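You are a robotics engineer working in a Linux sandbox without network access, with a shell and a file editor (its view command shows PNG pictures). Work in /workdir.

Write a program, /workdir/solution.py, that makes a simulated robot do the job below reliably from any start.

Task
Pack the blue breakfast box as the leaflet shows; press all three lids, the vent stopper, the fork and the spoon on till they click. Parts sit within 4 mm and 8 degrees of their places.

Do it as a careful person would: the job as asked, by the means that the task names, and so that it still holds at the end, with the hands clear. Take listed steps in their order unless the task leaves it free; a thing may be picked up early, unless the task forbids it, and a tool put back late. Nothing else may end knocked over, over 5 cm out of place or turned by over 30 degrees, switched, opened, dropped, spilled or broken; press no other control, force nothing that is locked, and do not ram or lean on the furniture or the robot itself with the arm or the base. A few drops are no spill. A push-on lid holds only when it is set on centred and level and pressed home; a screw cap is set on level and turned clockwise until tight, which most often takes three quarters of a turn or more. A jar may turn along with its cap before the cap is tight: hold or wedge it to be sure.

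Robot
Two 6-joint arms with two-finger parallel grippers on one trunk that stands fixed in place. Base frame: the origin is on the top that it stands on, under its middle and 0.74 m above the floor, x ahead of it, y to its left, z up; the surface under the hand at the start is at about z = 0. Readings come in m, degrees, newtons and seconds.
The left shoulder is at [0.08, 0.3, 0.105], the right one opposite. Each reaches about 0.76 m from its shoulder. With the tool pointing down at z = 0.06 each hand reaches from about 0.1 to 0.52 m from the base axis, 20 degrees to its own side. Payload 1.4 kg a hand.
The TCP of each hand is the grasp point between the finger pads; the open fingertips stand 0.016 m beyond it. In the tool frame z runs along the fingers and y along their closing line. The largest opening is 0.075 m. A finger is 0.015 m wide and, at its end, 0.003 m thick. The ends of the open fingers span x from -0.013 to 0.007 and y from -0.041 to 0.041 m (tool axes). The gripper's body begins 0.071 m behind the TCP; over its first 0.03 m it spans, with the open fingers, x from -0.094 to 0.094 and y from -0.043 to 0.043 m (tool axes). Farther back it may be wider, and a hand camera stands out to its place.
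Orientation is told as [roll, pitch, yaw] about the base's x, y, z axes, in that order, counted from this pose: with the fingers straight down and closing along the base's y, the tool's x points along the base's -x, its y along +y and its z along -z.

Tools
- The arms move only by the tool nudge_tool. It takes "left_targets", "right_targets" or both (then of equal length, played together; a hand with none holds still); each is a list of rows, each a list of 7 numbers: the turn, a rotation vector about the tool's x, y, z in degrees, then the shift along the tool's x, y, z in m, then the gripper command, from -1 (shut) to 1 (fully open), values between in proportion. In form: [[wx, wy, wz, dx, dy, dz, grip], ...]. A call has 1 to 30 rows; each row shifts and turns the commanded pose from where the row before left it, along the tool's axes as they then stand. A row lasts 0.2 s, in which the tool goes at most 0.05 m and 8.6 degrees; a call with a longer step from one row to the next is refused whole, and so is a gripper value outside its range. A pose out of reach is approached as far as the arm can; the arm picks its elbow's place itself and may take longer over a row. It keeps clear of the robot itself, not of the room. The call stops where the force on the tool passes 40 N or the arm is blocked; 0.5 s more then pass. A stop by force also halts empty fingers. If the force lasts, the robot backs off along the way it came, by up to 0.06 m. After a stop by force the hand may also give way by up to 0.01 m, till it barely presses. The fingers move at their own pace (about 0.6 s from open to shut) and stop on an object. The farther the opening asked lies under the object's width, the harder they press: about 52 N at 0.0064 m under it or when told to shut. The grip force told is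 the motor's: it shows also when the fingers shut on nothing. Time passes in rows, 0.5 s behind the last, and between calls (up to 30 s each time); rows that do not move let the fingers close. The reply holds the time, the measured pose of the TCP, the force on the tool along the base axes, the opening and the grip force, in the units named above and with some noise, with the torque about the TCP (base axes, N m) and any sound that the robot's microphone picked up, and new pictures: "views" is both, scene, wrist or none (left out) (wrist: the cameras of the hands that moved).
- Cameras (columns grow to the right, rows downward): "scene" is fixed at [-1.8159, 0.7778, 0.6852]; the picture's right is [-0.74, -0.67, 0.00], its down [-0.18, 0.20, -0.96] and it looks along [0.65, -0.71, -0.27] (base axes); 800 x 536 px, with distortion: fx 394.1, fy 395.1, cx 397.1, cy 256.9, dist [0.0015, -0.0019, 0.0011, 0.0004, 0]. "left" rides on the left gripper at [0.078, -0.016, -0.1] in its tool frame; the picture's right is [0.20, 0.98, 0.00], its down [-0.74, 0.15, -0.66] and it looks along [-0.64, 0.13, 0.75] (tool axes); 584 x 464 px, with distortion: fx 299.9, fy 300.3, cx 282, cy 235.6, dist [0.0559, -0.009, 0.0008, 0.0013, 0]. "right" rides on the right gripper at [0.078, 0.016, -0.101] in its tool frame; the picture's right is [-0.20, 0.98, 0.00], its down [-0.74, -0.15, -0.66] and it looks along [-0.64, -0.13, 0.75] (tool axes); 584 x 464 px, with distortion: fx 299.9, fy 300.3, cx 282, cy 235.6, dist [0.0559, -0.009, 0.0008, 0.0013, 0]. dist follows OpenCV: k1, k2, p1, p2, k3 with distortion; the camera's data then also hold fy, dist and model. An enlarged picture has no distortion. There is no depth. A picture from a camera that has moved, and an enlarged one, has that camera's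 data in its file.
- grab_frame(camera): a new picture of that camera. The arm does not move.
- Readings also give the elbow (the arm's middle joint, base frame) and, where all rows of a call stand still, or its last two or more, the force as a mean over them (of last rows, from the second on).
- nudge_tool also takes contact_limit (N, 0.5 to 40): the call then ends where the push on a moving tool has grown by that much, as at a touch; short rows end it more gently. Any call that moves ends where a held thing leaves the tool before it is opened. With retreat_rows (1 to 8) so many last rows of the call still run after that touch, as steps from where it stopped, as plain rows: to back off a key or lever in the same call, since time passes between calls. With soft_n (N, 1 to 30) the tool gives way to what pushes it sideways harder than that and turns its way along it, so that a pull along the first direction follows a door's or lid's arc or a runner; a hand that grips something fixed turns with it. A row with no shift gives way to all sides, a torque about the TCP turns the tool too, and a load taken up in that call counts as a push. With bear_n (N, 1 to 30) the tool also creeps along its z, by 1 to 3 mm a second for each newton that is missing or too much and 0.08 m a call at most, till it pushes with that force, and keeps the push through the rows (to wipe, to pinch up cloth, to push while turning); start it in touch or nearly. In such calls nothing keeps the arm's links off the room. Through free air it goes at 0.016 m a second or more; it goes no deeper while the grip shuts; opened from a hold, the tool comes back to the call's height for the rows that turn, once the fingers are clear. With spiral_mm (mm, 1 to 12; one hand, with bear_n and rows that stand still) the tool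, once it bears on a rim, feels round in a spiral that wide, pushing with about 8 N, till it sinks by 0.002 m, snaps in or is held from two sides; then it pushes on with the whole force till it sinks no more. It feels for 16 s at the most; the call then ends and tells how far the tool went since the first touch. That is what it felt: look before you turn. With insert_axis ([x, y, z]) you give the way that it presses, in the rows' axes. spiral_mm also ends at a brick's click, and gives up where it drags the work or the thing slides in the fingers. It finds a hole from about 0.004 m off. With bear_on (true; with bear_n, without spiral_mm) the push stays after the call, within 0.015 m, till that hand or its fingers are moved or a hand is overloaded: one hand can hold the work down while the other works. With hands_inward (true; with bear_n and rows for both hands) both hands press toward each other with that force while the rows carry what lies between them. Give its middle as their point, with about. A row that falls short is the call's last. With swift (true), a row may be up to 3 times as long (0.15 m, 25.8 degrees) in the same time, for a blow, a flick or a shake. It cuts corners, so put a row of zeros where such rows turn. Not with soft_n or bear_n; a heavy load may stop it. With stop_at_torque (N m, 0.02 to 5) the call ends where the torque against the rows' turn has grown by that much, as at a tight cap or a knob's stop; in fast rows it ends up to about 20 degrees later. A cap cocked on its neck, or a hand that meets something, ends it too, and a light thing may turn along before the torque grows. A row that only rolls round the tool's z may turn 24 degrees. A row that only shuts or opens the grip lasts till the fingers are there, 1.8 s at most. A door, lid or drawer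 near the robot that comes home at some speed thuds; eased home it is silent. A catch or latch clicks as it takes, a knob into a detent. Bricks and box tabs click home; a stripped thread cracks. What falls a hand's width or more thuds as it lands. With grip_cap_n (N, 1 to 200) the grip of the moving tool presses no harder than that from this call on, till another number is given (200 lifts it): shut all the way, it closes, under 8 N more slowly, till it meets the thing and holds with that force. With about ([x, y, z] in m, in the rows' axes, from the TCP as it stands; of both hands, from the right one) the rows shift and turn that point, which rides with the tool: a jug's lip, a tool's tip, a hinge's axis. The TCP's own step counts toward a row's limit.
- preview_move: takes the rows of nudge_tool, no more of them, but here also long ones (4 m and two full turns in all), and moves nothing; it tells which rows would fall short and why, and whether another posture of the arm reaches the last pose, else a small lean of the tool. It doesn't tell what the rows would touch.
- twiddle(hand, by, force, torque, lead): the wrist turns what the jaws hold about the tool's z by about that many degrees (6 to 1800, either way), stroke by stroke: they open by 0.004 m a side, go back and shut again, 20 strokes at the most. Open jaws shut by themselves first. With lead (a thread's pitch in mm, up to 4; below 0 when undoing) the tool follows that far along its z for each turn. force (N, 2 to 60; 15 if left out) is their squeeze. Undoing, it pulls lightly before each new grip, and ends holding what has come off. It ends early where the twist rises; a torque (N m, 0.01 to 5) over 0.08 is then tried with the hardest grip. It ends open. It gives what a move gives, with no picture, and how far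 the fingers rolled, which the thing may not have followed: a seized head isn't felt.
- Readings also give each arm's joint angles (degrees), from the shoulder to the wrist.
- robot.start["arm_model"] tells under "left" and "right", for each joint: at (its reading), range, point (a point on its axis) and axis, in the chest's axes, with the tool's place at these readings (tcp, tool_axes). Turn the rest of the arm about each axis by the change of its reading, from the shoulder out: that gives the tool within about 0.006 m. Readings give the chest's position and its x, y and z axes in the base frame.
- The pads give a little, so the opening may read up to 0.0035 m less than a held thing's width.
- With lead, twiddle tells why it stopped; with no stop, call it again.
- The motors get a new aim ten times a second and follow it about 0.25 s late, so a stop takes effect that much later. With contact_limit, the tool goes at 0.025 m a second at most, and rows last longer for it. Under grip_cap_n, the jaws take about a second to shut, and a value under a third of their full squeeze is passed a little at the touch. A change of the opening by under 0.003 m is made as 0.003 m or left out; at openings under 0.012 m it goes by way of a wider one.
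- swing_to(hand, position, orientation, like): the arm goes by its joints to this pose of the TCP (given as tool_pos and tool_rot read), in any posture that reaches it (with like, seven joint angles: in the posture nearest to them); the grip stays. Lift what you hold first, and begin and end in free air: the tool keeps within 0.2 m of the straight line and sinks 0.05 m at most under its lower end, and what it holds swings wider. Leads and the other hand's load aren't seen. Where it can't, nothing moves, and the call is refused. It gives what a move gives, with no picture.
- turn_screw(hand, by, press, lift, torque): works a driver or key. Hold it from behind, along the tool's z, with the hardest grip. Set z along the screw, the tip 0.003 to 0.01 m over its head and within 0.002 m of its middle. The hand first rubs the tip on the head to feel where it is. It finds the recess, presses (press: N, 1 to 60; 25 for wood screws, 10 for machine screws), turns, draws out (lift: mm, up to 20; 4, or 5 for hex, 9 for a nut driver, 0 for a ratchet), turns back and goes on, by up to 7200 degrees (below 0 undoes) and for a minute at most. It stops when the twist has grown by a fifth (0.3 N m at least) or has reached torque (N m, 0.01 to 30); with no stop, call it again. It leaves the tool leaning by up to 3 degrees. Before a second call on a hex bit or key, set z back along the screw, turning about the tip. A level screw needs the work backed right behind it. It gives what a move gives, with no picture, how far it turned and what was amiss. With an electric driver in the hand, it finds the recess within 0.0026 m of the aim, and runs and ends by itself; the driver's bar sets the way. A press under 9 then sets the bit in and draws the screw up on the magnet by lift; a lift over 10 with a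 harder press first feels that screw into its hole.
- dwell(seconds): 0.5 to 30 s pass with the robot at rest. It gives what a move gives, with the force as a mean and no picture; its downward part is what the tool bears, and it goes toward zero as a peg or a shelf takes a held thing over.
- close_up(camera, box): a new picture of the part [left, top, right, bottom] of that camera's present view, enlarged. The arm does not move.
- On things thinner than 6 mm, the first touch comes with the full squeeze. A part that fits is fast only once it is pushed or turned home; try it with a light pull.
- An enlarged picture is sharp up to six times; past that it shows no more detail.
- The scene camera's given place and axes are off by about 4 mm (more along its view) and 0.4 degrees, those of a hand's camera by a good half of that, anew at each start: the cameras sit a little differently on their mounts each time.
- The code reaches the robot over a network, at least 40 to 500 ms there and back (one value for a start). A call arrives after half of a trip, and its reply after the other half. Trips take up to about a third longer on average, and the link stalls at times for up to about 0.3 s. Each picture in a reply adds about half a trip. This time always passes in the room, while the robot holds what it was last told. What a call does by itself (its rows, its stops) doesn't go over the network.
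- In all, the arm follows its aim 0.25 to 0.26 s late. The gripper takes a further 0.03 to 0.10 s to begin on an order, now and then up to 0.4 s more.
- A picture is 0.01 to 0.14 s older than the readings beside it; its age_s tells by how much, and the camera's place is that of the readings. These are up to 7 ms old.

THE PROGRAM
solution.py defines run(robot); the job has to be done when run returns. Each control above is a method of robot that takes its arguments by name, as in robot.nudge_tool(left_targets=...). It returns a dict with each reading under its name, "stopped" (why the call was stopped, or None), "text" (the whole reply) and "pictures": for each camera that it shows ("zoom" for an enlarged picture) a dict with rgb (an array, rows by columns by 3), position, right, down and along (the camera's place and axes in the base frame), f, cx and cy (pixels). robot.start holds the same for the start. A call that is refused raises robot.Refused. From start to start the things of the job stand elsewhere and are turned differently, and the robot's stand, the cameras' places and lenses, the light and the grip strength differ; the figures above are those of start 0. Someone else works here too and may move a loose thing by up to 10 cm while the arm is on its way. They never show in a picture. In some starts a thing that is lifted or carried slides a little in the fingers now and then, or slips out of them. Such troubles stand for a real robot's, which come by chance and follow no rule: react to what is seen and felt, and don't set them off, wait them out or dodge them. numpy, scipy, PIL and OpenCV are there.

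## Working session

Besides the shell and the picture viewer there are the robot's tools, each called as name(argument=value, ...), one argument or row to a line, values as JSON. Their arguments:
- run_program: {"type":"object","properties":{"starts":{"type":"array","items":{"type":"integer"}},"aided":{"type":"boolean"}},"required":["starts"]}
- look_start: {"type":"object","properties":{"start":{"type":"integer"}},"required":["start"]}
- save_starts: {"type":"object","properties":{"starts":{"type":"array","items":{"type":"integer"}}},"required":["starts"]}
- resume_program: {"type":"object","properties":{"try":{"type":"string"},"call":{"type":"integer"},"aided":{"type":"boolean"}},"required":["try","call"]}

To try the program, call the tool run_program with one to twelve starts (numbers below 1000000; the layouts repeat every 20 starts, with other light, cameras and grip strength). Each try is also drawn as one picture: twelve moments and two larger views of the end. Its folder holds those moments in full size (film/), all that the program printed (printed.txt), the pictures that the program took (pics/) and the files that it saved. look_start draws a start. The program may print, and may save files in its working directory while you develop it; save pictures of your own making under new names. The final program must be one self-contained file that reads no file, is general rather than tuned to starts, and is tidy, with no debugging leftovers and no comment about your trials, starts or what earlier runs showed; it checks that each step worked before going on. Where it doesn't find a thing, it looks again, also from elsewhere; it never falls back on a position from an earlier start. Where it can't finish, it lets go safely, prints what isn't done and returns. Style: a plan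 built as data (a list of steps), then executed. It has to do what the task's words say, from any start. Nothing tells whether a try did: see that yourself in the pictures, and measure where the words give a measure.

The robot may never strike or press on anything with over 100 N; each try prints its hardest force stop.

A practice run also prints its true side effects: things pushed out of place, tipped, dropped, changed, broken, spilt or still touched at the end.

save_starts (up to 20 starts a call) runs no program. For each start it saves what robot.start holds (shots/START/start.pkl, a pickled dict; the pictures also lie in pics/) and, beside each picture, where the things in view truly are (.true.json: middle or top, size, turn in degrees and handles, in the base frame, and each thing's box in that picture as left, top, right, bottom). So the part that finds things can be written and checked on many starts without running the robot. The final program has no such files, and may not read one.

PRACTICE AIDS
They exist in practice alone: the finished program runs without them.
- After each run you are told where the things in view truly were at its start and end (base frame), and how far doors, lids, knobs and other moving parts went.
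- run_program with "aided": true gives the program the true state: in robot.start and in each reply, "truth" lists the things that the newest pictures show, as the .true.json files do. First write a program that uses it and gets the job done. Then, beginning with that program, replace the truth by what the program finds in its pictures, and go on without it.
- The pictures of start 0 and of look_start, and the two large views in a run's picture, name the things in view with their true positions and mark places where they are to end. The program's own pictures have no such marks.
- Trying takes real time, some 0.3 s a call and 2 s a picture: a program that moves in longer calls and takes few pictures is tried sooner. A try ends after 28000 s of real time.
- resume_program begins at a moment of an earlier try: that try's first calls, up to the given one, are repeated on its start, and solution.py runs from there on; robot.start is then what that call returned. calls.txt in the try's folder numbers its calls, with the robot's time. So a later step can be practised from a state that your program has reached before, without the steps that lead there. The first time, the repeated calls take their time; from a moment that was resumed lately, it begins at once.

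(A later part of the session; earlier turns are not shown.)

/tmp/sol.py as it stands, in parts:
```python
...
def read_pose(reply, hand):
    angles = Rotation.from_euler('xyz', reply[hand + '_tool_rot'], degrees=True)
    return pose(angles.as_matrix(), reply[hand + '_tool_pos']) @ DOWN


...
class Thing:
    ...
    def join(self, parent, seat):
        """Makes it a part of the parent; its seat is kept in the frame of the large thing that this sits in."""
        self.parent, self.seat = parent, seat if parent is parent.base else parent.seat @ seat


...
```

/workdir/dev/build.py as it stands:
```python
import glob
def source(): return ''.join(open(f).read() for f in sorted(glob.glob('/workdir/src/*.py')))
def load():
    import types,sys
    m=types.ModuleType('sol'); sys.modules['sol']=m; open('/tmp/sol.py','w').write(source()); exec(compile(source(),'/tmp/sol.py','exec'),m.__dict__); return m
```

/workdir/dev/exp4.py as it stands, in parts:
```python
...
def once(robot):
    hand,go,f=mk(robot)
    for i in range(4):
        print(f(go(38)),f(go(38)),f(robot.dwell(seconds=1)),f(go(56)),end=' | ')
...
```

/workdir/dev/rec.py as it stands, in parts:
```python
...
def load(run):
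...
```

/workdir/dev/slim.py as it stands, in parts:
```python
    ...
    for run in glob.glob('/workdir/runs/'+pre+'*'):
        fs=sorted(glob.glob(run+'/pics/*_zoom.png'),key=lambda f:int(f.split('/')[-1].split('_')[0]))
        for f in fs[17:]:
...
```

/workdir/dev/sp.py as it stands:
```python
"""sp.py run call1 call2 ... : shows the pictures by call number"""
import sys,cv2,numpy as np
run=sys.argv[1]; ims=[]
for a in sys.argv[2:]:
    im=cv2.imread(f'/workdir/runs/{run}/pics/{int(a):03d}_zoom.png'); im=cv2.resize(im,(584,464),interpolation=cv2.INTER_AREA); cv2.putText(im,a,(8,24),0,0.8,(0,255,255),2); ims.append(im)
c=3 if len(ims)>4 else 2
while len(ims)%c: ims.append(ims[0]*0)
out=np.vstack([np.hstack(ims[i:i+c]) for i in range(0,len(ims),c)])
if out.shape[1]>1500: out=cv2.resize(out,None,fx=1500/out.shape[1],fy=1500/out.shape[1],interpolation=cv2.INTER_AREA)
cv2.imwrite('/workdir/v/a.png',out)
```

View /workdir/v/a.png

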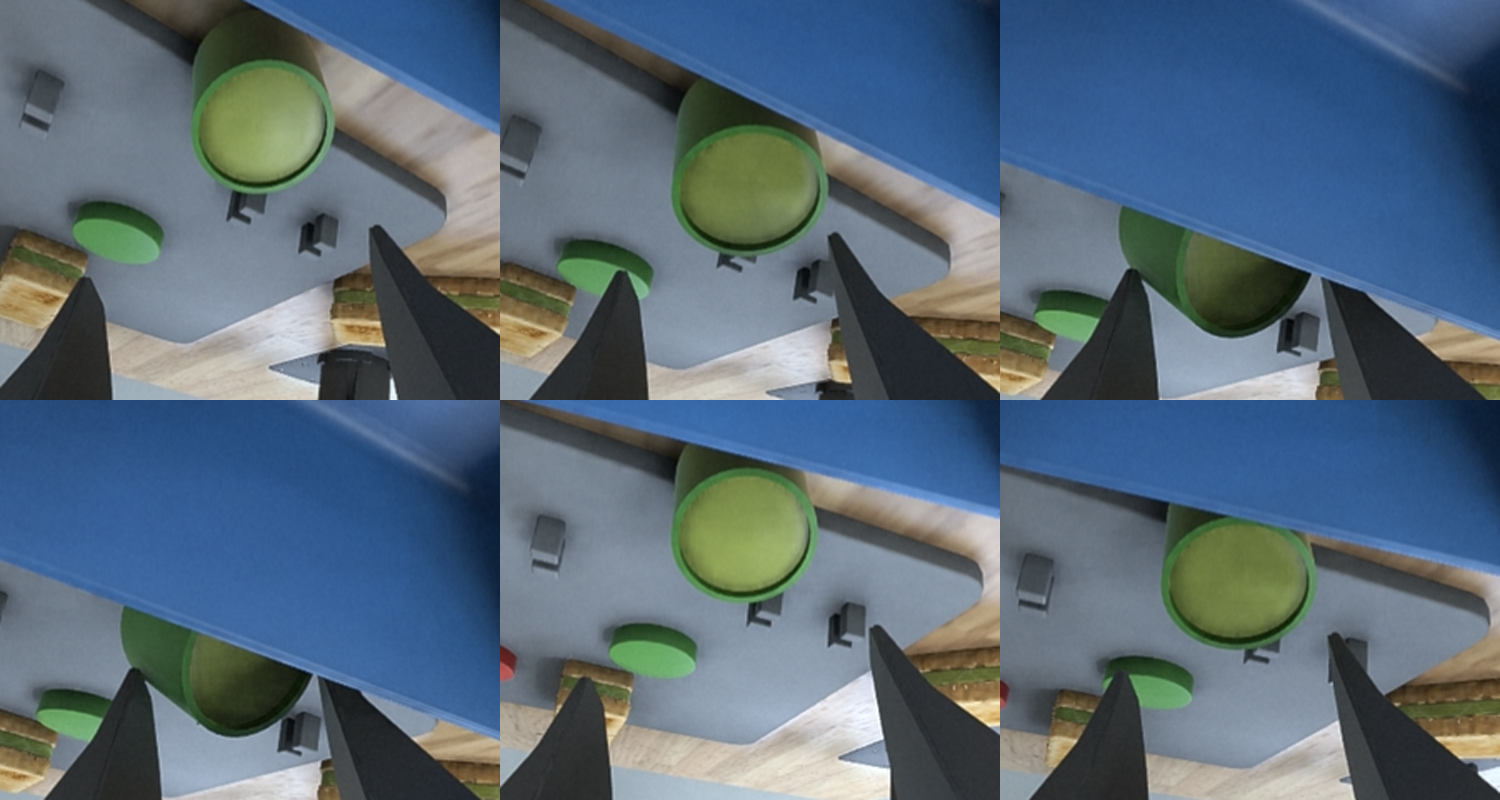

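```bash
cd /workdir; cat > dev/slants.py <<'EOF'
from base import *
import glob,rec,re,os
out=[]
for d in sorted(glob.glob('/workdir/runs/07[5-9]*_start*')+glob.glob('/workdir/runs/083*_start*')+glob.glob('/workdir/runs/1*_start*')):
    if not os.path.exists(d+'/calls.pkl') or not os.path.exists(d+'/log.txt'): continue
    start,calls=rec.load(d); L=open(d+'/log.txt').read().split('\n'); part=None
    for i,l in enumerate(L):
        m=re.match(r'#\d+/\d+ carry (.*?) (\(|None)',l)
        if m: part=m[1]
        m=re.match(r'#(\d+)/\d+ down \S+ \[',l)
        if m:
            n=int(m[1]); name,k,r=calls[n-1]
            if name!='nudge_tool': continue
            h='left' if 'left_targets' in k else 'right'; T=read_pose(r,h)
            nxt=' '.join(L[i+1:i+8])
            out.append((abs(np.degrees(np.arcsin(T[2,1]))),d[-12:],n,part,r[h+'_width']*1000,r[h+'_ft_force'][2],'setback' in nxt))
print(len(out),[ (t,sum(o[0]>t for o in out)) for t in (5,8,10,13,16,20)])
for o in sorted(out)[::-1][:32]: print('%.0f'%o[0],*o[1:4],'w%.0f'%o[4],'Fz',o[5],'SETBACK'*o[6])
EOF
./py slants.py
```

```text
718 [(5, np.int64(46)), (8, np.int64(28)), (10, np.int64(21)), (13, np.int64(16)), (16, np.int64(8)), (20, np.int64(2))]
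21 083_start224 475 second sandwich w56 Fz 2.2 
21 083_start224 453 second sandwich w46 Fz 0.8 SETBACK
19 079_start214 342 first sandwich w56 Fz -0.1 
19 075_start154 342 first sandwich w57 Fz -0.6 
19 075_start134 289 first sandwich w54 Fz 1.1 
18 083_start229 240 green pot w51 Fz 0.3 
18 075_start129 165 green pot w49 Fz 8.1 SETBACK
16 075_start129 187 green pot w45 Fz 1.0 
16 102_start250 212 red pot lid w61 Fz 1.5 
15 075_start141 150 green pot w51 Fz 0.6 
14 079_start210 220 red pot lid w61 Fz 1.5 
14 079_start217 191 green pot w47 Fz -0.7 SETBACK
14 083_start221 152 green pot w50 Fz 1.4 
14 078_start201 171 green pot w54 Fz 0.7 
14 102_start249 165 green pot w54 Fz 1.9 
13 083_start223 183 green pot w56 Fz 1.9 
13 078_start209 163 green pot w54 Fz 1.9 
11 083_start235 419 stopper w30 Fz 0.3 
11 083_start224 576 stopper w30 Fz 3.5 
11 083_start228 357 first sandwich w56 Fz 0.7 
11 079_start135 191 red pot lid w61 Fz 1.8 
10 083_start220 273 first sandwich w56 Fz 1.0 
9 079_start217 203 green pot w54 Fz 0.5 
9 079_start212 271 first sandwich w56 Fz 1.1 
9 078_start200 360 second sandwich w54 Fz 0.2 
8 078_start203 246 red pot lid w61 Fz 0.7 
8 078_start201 439 first sandwich w48 Fz 1.4 
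8 083_start228 192 red pot lid w61 Fz 0.0 
8 075_start154 391 second sandwich w57 Fz -1.0 
7 075_start143 249 red pot lid w61 Fz 1.4 
7 079_start216 150 green pot w54 Fz 1.4 
6 075_start132 273 first sandwich w56 Fz 1.2 
```

```bash
cd /workdir; ls runs/101_start250/pics | grep png | sed 's/_zoom.png//' | tr '\n' ' ' | cut -d' ' -f75-; awk '{d=$2-p; p=$2; printf "%s%s:%.1f ", substr($4,1,1),$1,d}' runs/101_start250/calls.txt | cut -d' ' -f250-480
```

```text
279 283 284 292 297 299 310 311 314 315 319 320 331 335 337 353 354 357 358 362 363 369 371 373 382 384 386 389 391 393 395 398 400 402 414 415 418 419 423 424 430 433 435 437 439 447 451 453 455 457 459 461 463 465 467 477 480 482 484 487 489 491 494 496 498 506 508 510 512 514 517 519 521 
n250:1.0 n251:1.1 n252:1.1 n253:1.3 n254:6.6 n255:1.5 c256:0.2 n257:6.1 n258:6.7 n259:2.6 c260:0.2 n261:2.0 c262:0.1 n263:1.2 n264:1.1 n265:1.9 n266:0.9 n267:1.7 n268:6.9 n269:5.8 n270:6.2 n271:0.9 c272:0.1 c273:0.3 n274:2.0 n275:1.1 c276:0.2 c277:0.2 n278:1.2 n279:0.9 n280:1.1 c281:0.1 c282:0.3 n283:1.3 n284:1.1 n285:1.0 n286:1.1 n287:1.1 n288:1.1 n289:1.2 n290:5.4 n291:4.1 c292:0.2 n293:8.0 n294:5.1 n295:3.1 c296:0.1 n297:2.0 c298:0.1 n299:1.2 n300:1.3 n301:1.7 n302:0.8 n303:1.1 n304:1.2 n305:1.8 n306:0.6 n307:0.8 n308:4.7 n309:1.5 n310:5.7 n311:8.2 n312:0.9 c313:0.1 c314:0.3 n315:1.5 n316:2.5 c317:0.1 c318:0.3 n319:1.3 n320:0.9 n321:0.8 c322:0.2 c323:0.3 n324:1.5 n325:1.9 n326:6.7 n327:2.7 c328:0.2 n329:8.5 c330:0.1 n331:1.8 c332:0.2 n333:1.2 n334:1.2 n335:1.7 n336:0.7 n337:0.9 n338:1.0 n339:1.9 n340:2.1 c341:0.1 n342:2.3 c343:0.1 n344:4.1 c345:0.2 n346:3.9 c347:0.3 n348:4.3 c349:0.2 n350:5.6 c351:0.1 n352:7.4 c353:0.1 n354:7.4 n355:1.6 c356:0.2 n357:3.5 c358:0.2 n359:2.0 c360:0.1 n361:1.3 n362:1.4 n363:1.9 n364:0.9 n365:4.7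 n366:1.5 n367:6.8 n368:3.5 n369:6.8 n370:0.9 c371:0.2 c372:0.2 n373:1.9 n374:2.6 c375:0.2 c376:0.3 n377:1.1 n378:0.9 n379:0.9 c380:0.1 c381:0.3 n382:1.4 n383:1.8 n384:5.5 n385:3.0 c386:0.2 n387:6.8 n388:2.0 c389:0.1 n390:1.8 c391:0.2 n392:8.3 c393:0.2 n394:1.3 c395:0.2 n396:1.2 n397:2.3 n398:1.4 n399:1.1 n400:1.1 n401:1.9 n402:4.2 c403:0.3 n404:6.9 n405:3.3 c406:0.2 n407:3.3 c408:0.2 n409:4.7 c410:0.4 n411:8.0 c412:0.1 n413:3.7 c414:0.1 n415:2.7 c416:0.1 n417:2.2 c418:0.1 n419:8.3 c420:0.2 n421:1.5 c422:0.2 n423:1.1 n424:2.3 n425:1.5 n426:0.9 n427:0.8 n428:0.9 n429:1.9 n430:4.1 c431:0.2 n432:6.8 n433:3.3 c434:0.1 n435:3.6 c436:0.2 n437:4.6 c438:0.3 n439:7.9 n440:0.9 c441:0.2 n442:3.6 c443:0.1 n444:2.7 c445:0.1 n446:1.9 c447:0.1 n448:8.4 c449:0.2 n450:1.8 c451:0.2 n452:1.2 n453:2.1 n454:1.1 n455:0.8 n456:1.1 n457:1.7 n458:4.1 c459:0.2 n460:1.7 c461:0.2 n462:6.2 c463:0.2 n464:5.6 c465:0.2 n466:8.0 c467:0.2 n468:3.5 c469:0.2 n470:2.6 c471:0.2 n472:1.9 c473:0.1 n474:6.8 
```

```bash
cd /workdir; ./py sp.py 101_start250 337 362 369 373 382 384 423 430 433 439 447 521
```

```text
(no output)
```

View /workdir/v/a.png

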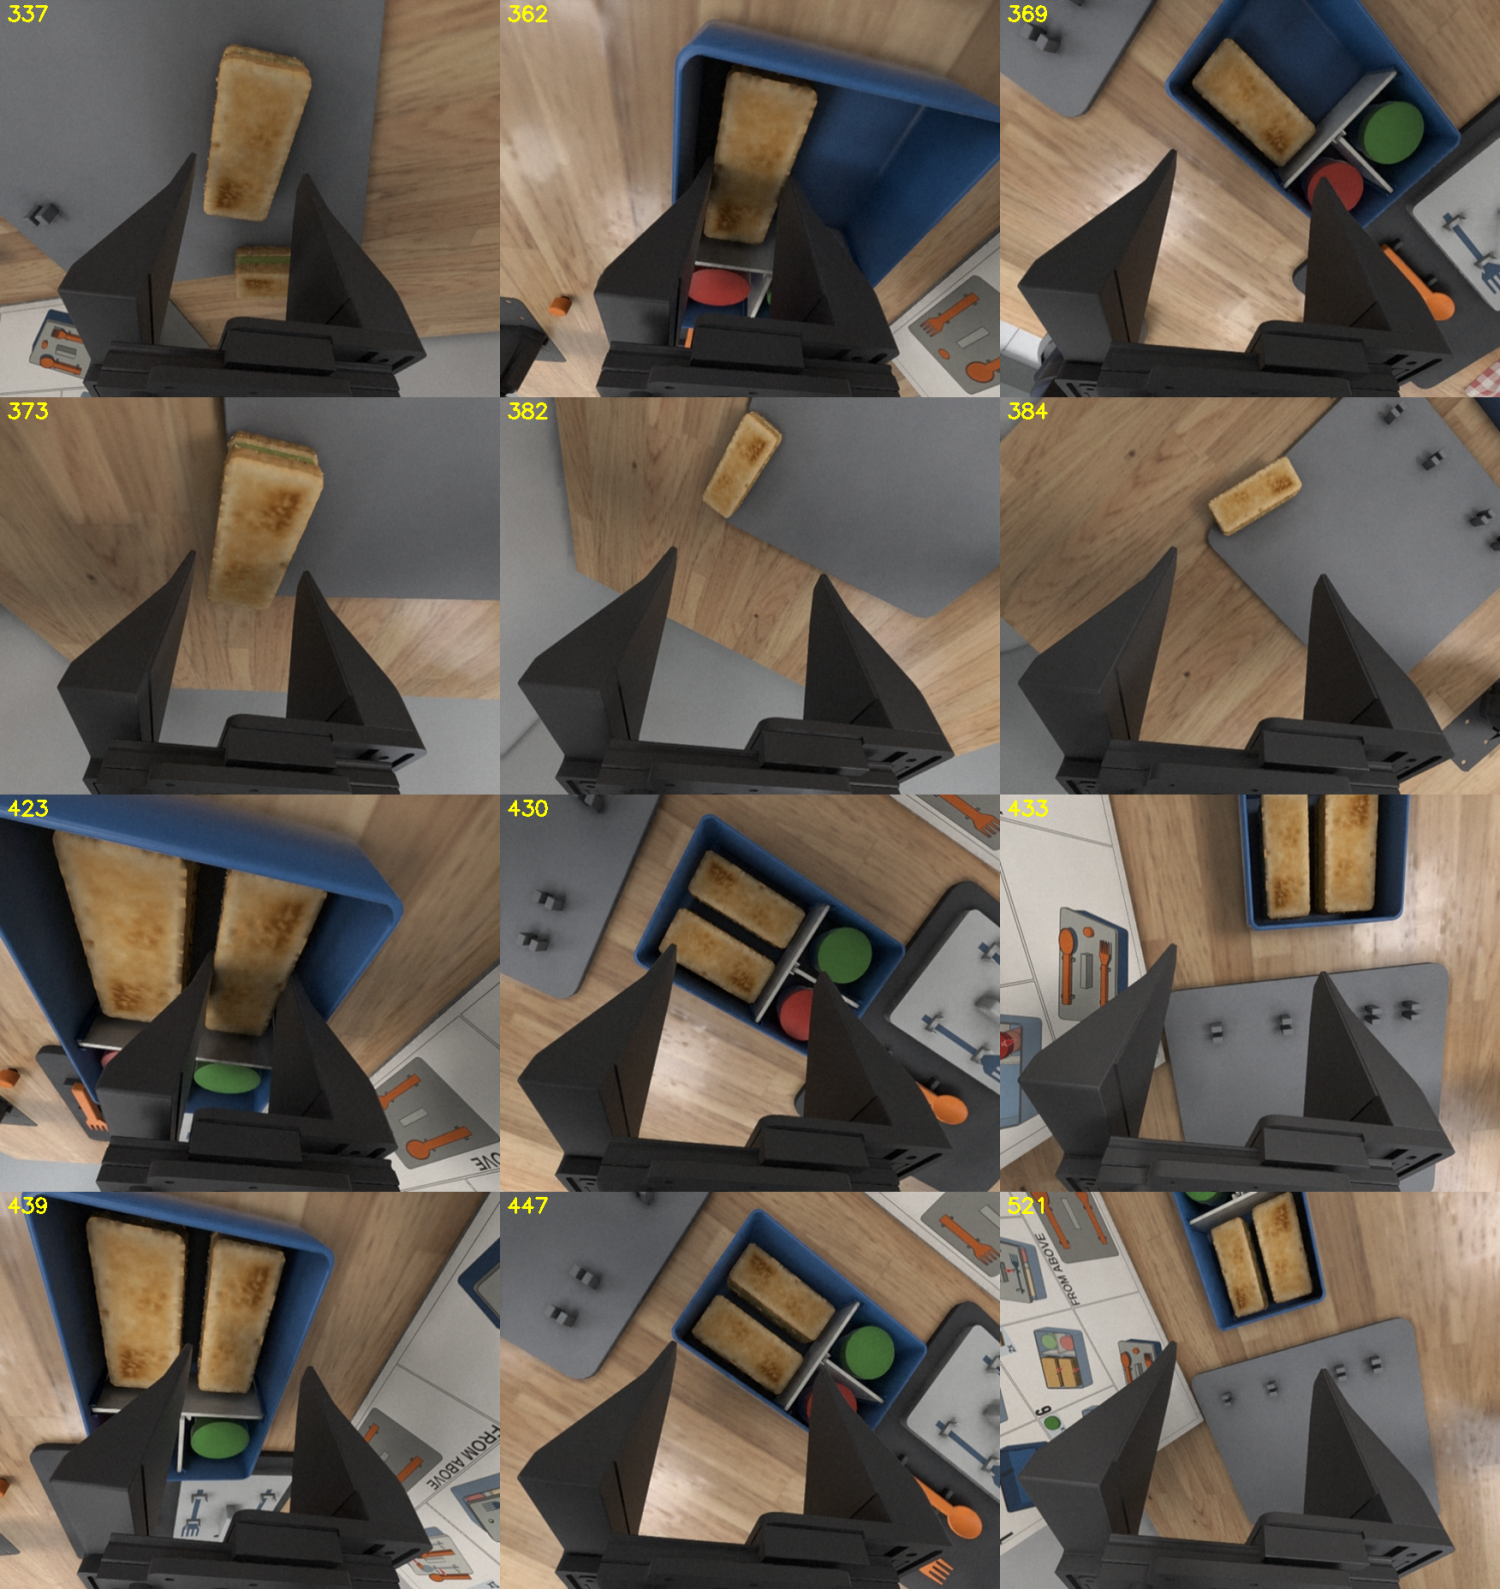

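```bash
cd /workdir; cat > solution.py <<'EOF'
import sys,time; sys.path.insert(0,'/workdir/dev')
import exp4
def run(robot):
    s=robot.start; print(s['left_tool_pos'],s['left_tool_rot'],s['left_ft_force'],s['left_width'],s['left_gripper_force'])
    robot.close_up(camera='left',box=[0,0,584,464])
    exp4.once(robot)
    robot.close_up(camera='left',box=[0,0,584,464])
EOF
```

```text
(no output)
```

resume_program(
  try="101_start250",
  call=334,
)

```text
start 250: the program ran to its end; ended at 690 s after 18 calls; force stops 0; side effects: lunch sandwich1 broken; picture: runs/104_start250/film.png
truly, at the start (base frame, m): blue breakfast box middle [0.333, -0.009, 0.028], turned -91.0 degrees; long divider middle [0.404, 0.178, 0.033], turned -90.0 degrees; short divider middle [0.259, 0.18, 0.033], turned 0.0 degrees; green dip pot middle [0.175, 0.222, 0.023], turned -60.0 degrees; red dip pot middle [0.234, 0.345, 0.028], turned -90.0 degrees; toasted sandwich middle [0.48, 0.363, 0.026], turned -103.0 degrees; toasted sandwich middle [0.34, 0.355, 0.026], turned -24.0 degrees; green pot lid middle [0.314, 0.26, 0.015], turned -90.0 degrees; red pot lid middle [0.196, 0.132, 0.011], turned 121.0 degrees; box lid middle [0.392, -0.255, 0.026], turned -94.0 degrees; orange fork middle [0.224, -0.228, 0.023], turned -94.0 degrees; orange spoon middle [0.284, -0.232, 0.023], turned -94.0 degrees; grey packing board middle [0.344, 0.285, 0.013], turned -90.0 degrees; black packing board middle [0.331, -0.281, 0.009], turned -94.0 degrees; napkin middle [0.326, -0.57, 0.024], its own corners [[0.333, -0.585, 0.001], [0.389, -0.651, 0.005], [0.402, -0.579, 0.031], [0.207, -0.483, 0.003]], 23% lying open; leaflet middle [0.602, 0.003, 0.133],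 turned -89.0 degrees
truly, at the end (base frame, m): blue breakfast box middle [0.332, -0.009, 0.028], turned -91.0 degrees; long divider middle [0.331, -0.031, 0.027], turned -91.0 degrees; short divider middle [0.33, -0.067, 0.027], turned -91.0 degrees; toasted sandwich middle [0.479, 0.363, 0.026], turned -103.0 degrees; toasted sandwich middle [0.306, 0.028, 0.02], turned -92.0 degrees; green pot lid middle [0.362, -0.068, 0.037], turned 11.0 degrees; red pot lid middle [0.299, -0.067, 0.037], turned -62.0 degrees; box lid middle [0.392, -0.255, 0.026], turned -94.0 degrees; orange fork middle [0.224, -0.228, 0.023], turned -94.0 degrees; orange spoon middle [0.284, -0.232, 0.023], turned -94.0 degrees; grey packing board middle [0.344, 0.285, 0.013], turned -90.0 degrees; napkin middle [0.326, -0.57, 0.024], its own corners [[0.333, -0.585, 0.001], [0.389, -0.651, 0.005], [0.402, -0.579, 0.031], [0.207, -0.483, 0.003]], 23% lying open; black packing board middle [0.331, -0.281, 0.009], turned -94.0 degrees; leaflet middle [0.602, 0.003, 0.133], turned -89.0 degrees
[0.4762, 0.3588, 0.0466] [2.0, -9.1, 74.0] [3.8, 0.3, 0.9] 0.0559 0.1
39.8/9.6 30.1/10.7 37.6/0.6 55.6/0.1 | 36.7/0.3 36.7/0.3 36.7/0.3 55.6/0.0 | 36.7/0.4 36.7/0.2 36.7/0.6 55.8/0.0 | 36.9/0.4 36.9/0.3 36.9/0.5 55.9/0.1 |
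```

```bash
cd /workdir; ls; wc -l src/*.py; df -h . | tail -1; cat src/h_arm.py
```

```text
__pycache__
dev
lg
mont.py
nl
pics
py
runs
shots
sm
solution.py
src
src_bak_020
src_bak_040
src_bak_079
start0
tab.py
v
   110 src/a_geom.py
   117 src/b_chain.py
   120 src/c_shape.py
   176 src/d_parts.py
    33 src/d_tint.py
   160 src/e_view.py
    84 src/f_calib.py
   298 src/g_world.py
   288 src/h_arm.py
   204 src/i_holds.py
   468 src/j_skills.py
    69 src/k_plan.py
  2127 total
/dev/vda        252G   19G   64G  23% /


# -------------------------------------------------------------------- moving

OPEN, SLACK = 0.075, 0.8
FINGER_SKIN = FINGERS[0].skin(3 * MM)
BODY_SKIN = np.vstack([PALM.skin(15 * MM), BRACKET.skin(15 * MM)])
LINK_SKIN = LINK.skin(30 * MM)
TIPS = shift(z=16 * MM)
CLASPS = [(0, 3.2), (2, 3.2), (-2, 3.2), (2, 2), (-2, 1.5), (3, 1), (-3, 0)]
CARRY = np.radians([-18, 100, 84])
MIRROR = {'left': np.ones(6), 'right': np.array([-1, 1, 1, 1, -1, -1])}


def gaps(points, shapes, limit, table=True):
    """For each set of points, its least distance from the table and the shapes, up to a limit."""
    least = np.minimum(points[..., 2] + (not table), limit)
    low, high = points.min((0, 1)) - limit, points.max((0, 1)) + limit
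    for shape, T in shapes:
        corners = apply(T, shape.corners)
        if (corners.min(0) < high).all() and (corners.max(0) > low).all():
            local = apply(inverse(T), points)
            near = ((local > shape.low - limit) & (local < shape.high + limit)).all(-1)
            least[near] = np.minimum(least[near], shape.distance(local[near]))
    return least.min(1)


class Arm:
    """One arm. Poses are true poses of the tool, as the calibrated model gives them."""

    def __init__(self, robot, hand):
        self.robot, self.hand = robot, hand
        self.model = Model(robot.start, hand)
        self.reply = robot.start
        self.aim, self.opening = read_pose(robot.start, hand), OPEN
        self.held, self.in_hand, self.gripped, self.snapped = None, None, 0.0, False
        picture = robot.start['pictures'][hand]
        self.size, self.f = np.array(picture['rgb'].shape[1::-1]), picture['f']

    def reading(self, name):
        return self.reply[f'{self.hand}_{name}']

    @property
    def q(self):
        return self.model.chain.solve(read_pose(self.reply, self.hand))

    @property
    def tool(self):
        return self.model.tool(self.q)

    @cached_property
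    def stances(self):
        """Many postures with the hand over the table, and the camera's pose in each."""
        low, high = np.radians([(-100, -60, 45, 120, -70, -110), (70, 50, 150, 200, 70, 110)])
        q = np.random.default_rng(0).uniform(low, high, (300000, 6)) * MIRROR[self.hand]
        q[:, 3] -= q[:, 1] + q[:, 2]
        wrists = self.model.chain.frames(q)[3][:, :3, 3] - self.model.chain.base
        q = q[(self.margin(q) > 4 * DEG) & (wrists[:, 0] * np.cos(q[:, 0]) + wrists[:, 1] * np.sin(q[:, 0]) > 0.08)]
        tools = self.model.tool(q)
        high = tools[:, 2, 3] > 0.09
        return q[high], tools[high] @ self.model.mount

    def links(self, q):
        """The poses of the pieces that make up the arm from the shoulder to the wrist."""
        shoulder, elbow, end = (self.model.foot @ T for T in self.model.chain.frames(q)[:3])
        return [shoulder @ shift(z=0.15), elbow, elbow @ shift(z=0.14), end @ shift(z=-0.02)]

    def shapes(self, q=None):
        """The shapes of the arm and its load, now or in the posture q."""
        q = self.q if q is None else q
        tool = self.model.tool(q)
        load = [(self.held.kind.shape, tool @ self.in_hand)] if self.held else []
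        return hand_shapes(tool, self.reading('width')) + [(BRACKET, tool)] + [(LINK, T) for T in self.links(q)] + load

    def skin(self, q, opening, load=()):
        """Points on the arm, and on its load, for each posture."""
        tool, finger = self.model.tool(q), FINGER_SKIN + np.multiply.outer(opening, [[0, 0.5, 0]])
        hand = [apply(tool, points) for points in (finger, finger * [1, -1, 1], BODY_SKIN, *load)]
        return np.concatenate(hand + [apply(T, LINK_SKIN) for T in self.links(q)], axis=1)

    def margin(self, q):
        """How far the joints are from their limits, and the elbow from straight."""
        low, high = self.model.chain.limits.T
        straight = q[..., 2] - self.model.chain.crank - 20 * DEG
        return np.nan_to_num(np.minimum(np.minimum(q - low, high - q).min(-1), straight), nan=-1)

    def mind_load(self, slipped):
        """Keeps track of the load. After a slip the fingers get time to settle, and slack fingers are shut."""
        for opening in (self.opening, 0):
            if slipped or self.reading('gripper_force') < SLACK:
                self.opening, slipped = opening, False
                self.reply = self.robot.nudge_tool(**{self.hand + '_targets': [self.row(np.zeros(6))] * 12})
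        self.held.pose = self.tool @ self.in_hand
        if self.reading('width') < 0.3 * self.gripped:
            self.held.lost, self.held = True, None
            self.rise(HOVER)
            raise Setback('the hand is empty')

    def row(self, step):
        return [*np.degrees(step[:3]).tolist(), *step[3:].tolist(), 2 * min(self.opening / OPEN, 1) - 1]

    def send(self, path, touching=False, **options):
        """Leads the tool through read poses; gives why it was stopped, if it was.

        In free air the steps count from where the tool is, which makes up for its sag;
        in touch they count from where it was last aimed.
        """
        rows, last = [], self.aim if touching else read_pose(self.reply, self.hand)
        for T in path:
            whole = twist(inverse(last) @ T)
            count = int(max(norm(whole[:3]) / (8 * DEG), norm(whole[3:]) / 0.045)) + 1
            for i in range(count):
                rows.append(self.row(twist(inverse(untwist(whole * i / count)) @ untwist(whole * (i + 1) / count))))
            last = T
        for i in range(0, len(rows), 30):
            self.reply = self.robot.nudge_tool(**{self.hand + '_targets': rows[i:i + 30]}, **options)
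            self.snapped |= any(word in str(self.reply.get('heard')) for word in ('snap', 'click'))
            stopped = self.reply['stopped']
            self.aim = read_pose(self.reply, self.hand) if stopped else last
            slipped = 'left the tool' in str(stopped)
            if self.held:
                self.mind_load(slipped)
            if slipped:
                return self.send(path[np.abs(path - self.aim).sum((1, 2)).argmin():], touching=touching, **options)
            if stopped:
                return stopped

    def follow(self, joints, **options):
        if (self.margin(joints) < -15 * DEG).any():
            raise Setback('a pose is out of reach')
        return self.send(self.model.chain.forward(joints), **options)

    def grip(self, opening, **options):
        self.opening = opening
        return self.send([self.aim], touching=True, **options)

    def clasp(self, kind, T, width):
        """Shuts the fingers on a part, with the tool at T; tells whether they have stopped on something as wide as it.

        A soft part holds only once it has given way. Met flat, it stops the fingers too soon, so they try again aslant.
        """
        wide = self.opening
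        for roll, give in CLASPS if kind.shut else CLASPS[:1]:
            if roll:
                self.grip(wide)
                self.plumb(T @ TIPS @ spin(0, roll * DEG) @ inverse(TIPS), contact_limit=15)
            for _ in range(2):
                self.grip(kind.shut * MM)
            less = width - self.reading('width')
            if less > give * MM:
                break
        most = min((14 if kind.shut else 6) * MM, 0.7 * width)
        return self.reading('gripper_force') > SLACK and -4 * MM < less < most

    def reach_to(self, point):
        return norm(self.model.chain.base - point)

    def height_over(self, T):
        return self.tool[2, 3] - T[2, 3]

    def plumb(self, T, step=5 * MM, **options):
        """Moves the tool onto the vertical through T, and then along it to T."""
        height = self.height_over(T)
        heights = np.linspace(height, 0, int(abs(height) / step) + 2)[1:]
        return self.follow(self.model.joints(np.array([shift(z=z) @ T for z in heights])), **options)

    def above(self, T, height):
        """The pose T lifted by this height, or as far as the joints let it."""
        poses = np.array([shift(z=z) @ T for z in np.arange(height, -5 * MM, -5 * MM).clip(0)])
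        return poses[np.argmax(np.r_[self.margin(self.model.joints(poses[:-1])) > 0, True])]

    def rise(self, height, step=12 * MM):
        self.plumb(self.above(self.tool, max(height, 1 * MM)), step)

    def lower(self, T, *pauses):
        """Lowers the tool gently onto T, setting it in line at each pause; gives how far above T it ends.

        Friction can stop the arm too, so a stop counts only if a short push gets no further.
        """
        for pause in [p for p in pauses if p < self.height_over(T) - 1 * MM] + [0]:
            goal = shift(z=pause) @ T
            while self.plumb(goal, contact_limit=15) and self.height_over(goal) > 2 * MM:
                before = self.height_over(goal)
                self.plumb(shift(z=max(before - 6 * MM, 0)) @ goal)
                if before - self.height_over(goal) < 2.5 * MM or self.height_over(goal) < 2 * MM:
                    break
            if self.height_over(goal) > 3 * MM:
                self.ease()
                break
        return self.height_over(T)

    def press(self):
        """Pushes the load straight down, harder and harder, until it snaps in."""
        q, chain = self.q, self.model.chain
        wind_up = chain.wind_up(q, self.in_hand[:3, 3])
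        for force in range(10, 71, 5):
            if self.snapped or self.send([chain.forward(q + force * wind_up)] * 2, touching=True):
                break
            note('press', force, twist(inverse(chain.forward(q)) @ chain.forward(self.q)))
            if self.reading('ft_force')[2] > 36:
                break
        self.ease()

    def ease(self):
        """Takes the push off."""
        self.send([read_pose(self.reply, self.hand)] * 2, touching=True)

    def roomiest(self, T, width, shapes):
        """The opening at which the fingers, with the tool at T, are farthest from both a part and the shapes."""
        plays = np.arange(1.5, 7, 0.5) * MM
        fingers = np.array([FINGER_SKIN + [0, width / 2 + play, 0] for play in plays])
        room = gaps(apply(T, np.concatenate([fingers, fingers * [1, -1, 1]], axis=1)), shapes, 8 * MM, table=False)
        return max(width + 2 * plays[np.minimum(room, plays).argmax()], 12.5 * MM)

    def berth(self, tools):
        """How far the palm is from the nearer shoulder, and from the pole."""
        palm = (inverse(self.model.foot) @ tools)[..., :3, :] @ [-0.023, 0, -0.068, 1]
        aside = norm(np.abs(palm[..., :2]) - np.abs(self.model.chain.base[:2]))
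        return np.hypot(aside, (palm[..., 2] - 0.075).clip(0)), norm(palm[..., :2])

    def cramped(self, tools):
        """Whether the robot, which keeps a wide berth of itself, might balk at any of the tool poses."""
        return np.min(self.berth(tools)) < 0.2

    def balks(self, joints):
        """The postures of a way that the robot would stop short of, numbered from its end."""
        poses = self.model.chain.forward(np.vstack([self.q, joints]))
        rows = [self.row(twist(step))[:6] + [1] for step in inverse(poses[:-1]) @ poses[1:]]
        try:
            preview = self.robot.preview_move(**{self.hand + '_targets': rows})
        except self.robot.Refused:
            return set()
        short = re.search(r'short: row ([\d, ]+)', preview['text'])
        note('allows', self.hand, poses[-1, :3, 3] * 1000, short and short.string[:150])
        return {len(rows) - int(row) for row in short[1].split(',')} if short else set()

    def tightness(self, T):
        """A cost if the robot only just lets the tool come down on T, and inf if it doesn't."""
        around = [shift(x * MM, y * MM) @ T for x, y in ((5, 0), (0, 5), (-5, 0), (0, -5))]
        descent = [self.above(T, HOVER), self.above(T, HOVER / 2), shift(z=-4 * MM) @ T]
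        joints = self.model.joints(np.array(descent + around))
        balks = self.balks(np.vstack([np.linspace(self.q, self.lifted(joints[0], 0.5), 6)[1:], joints]))
        return np.inf if balks & {4, 5, 6} else 4 * bool(balks & {0, 1, 2, 3})

    def lifted(self, q, share):
        """The posture q with the hand drawn up and in."""
        return np.r_[q[0], q[1:4] + share * (CARRY - q[1:4]), q[4:]]

    def outside(self, q, way):
        """The posture q, with the hand moved this way if it is cramped there."""
        tool = self.model.tool(q)
        moved = self.model.joints(shift(*way) @ tool)
        return moved if any(way) and self.cramped(tool) and self.margin(moved) > 0 else q

    def route(self, goal, shapes):
        """A way through joint space that keeps clear of the shapes and the robot, lifted as far as that takes."""
        load = [apply(self.in_hand, self.held.kind.shape.skin(10 * MM))] if self.held else []
        start, pace, routes = self.q, 0.05 if self.held else 0.09, []
        opening = max(self.opening, self.reading('width'))
        for way, lift in product([(0, 0, 0), (0.12, 0, 0.02), (0.06, 0, 0.12)], (0, 0.1, 0.2, 0.35, 0.6, 1)):
            first, last = self.outside(start, way), self.outside(goal, way)
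            corners = [start, first, self.lifted(first, lift), self.lifted(last, lift), last, goal]
            path = np.vstack([np.linspace(a, b, int(np.abs(b - a).max() / pace) + 2)[1:]
                              for a, b in zip(corners, corners[1:]) if (a != b).any()])
            if any(np.array_equal(path, tried) for _, tried in routes):
                continue
            room = gaps(self.skin(np.vstack([start, path]), opening, load), shapes, 30 * MM)
            steps = np.arange(len(room))
            wanted = np.minimum(np.minimum(room[0] + 4 * MM * steps, room[-1] + 4 * MM * steps[::-1]), 28 * MM)
            spare = (room - wanted).min() + 3 * MM
            if self.cramped(self.model.tool(path)) and self.balks(path[::-(len(path) // 30 + 1)][::-1]) - {0}:
                spare = min(spare, 0) - 25 * MM
            routes.append((spare, path))
            if spare > 0:
                break
        return max(routes, key=lambda route: route[0])[1]

    def look(self, points=None):
        """A picture, enlarged to the points if there are any."""
        low, high = np.zeros(2), self.size
        if points is not None:
            local = apply(inverse(self.tool @ self.model.mount), points)
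            pixels = local[:, :2] / local[:, 2:].clip(1e-3) * self.f + self.size / 2
            half = self.size * np.clip((np.ptp(pixels, axis=0) / self.size).max() / 2 + 0.06, 0.15, 0.5)
            middle = np.clip((pixels.min(0) + pixels.max(0)) / 2, half, self.size - half)
            low, high = middle - half, middle + half
        picture = self.robot.close_up(camera=self.hand, box=np.r_[low, high].astype(int).tolist())['pictures']['zoom']
        return View(self.model, self.q, self.reading('width'), picture)
```

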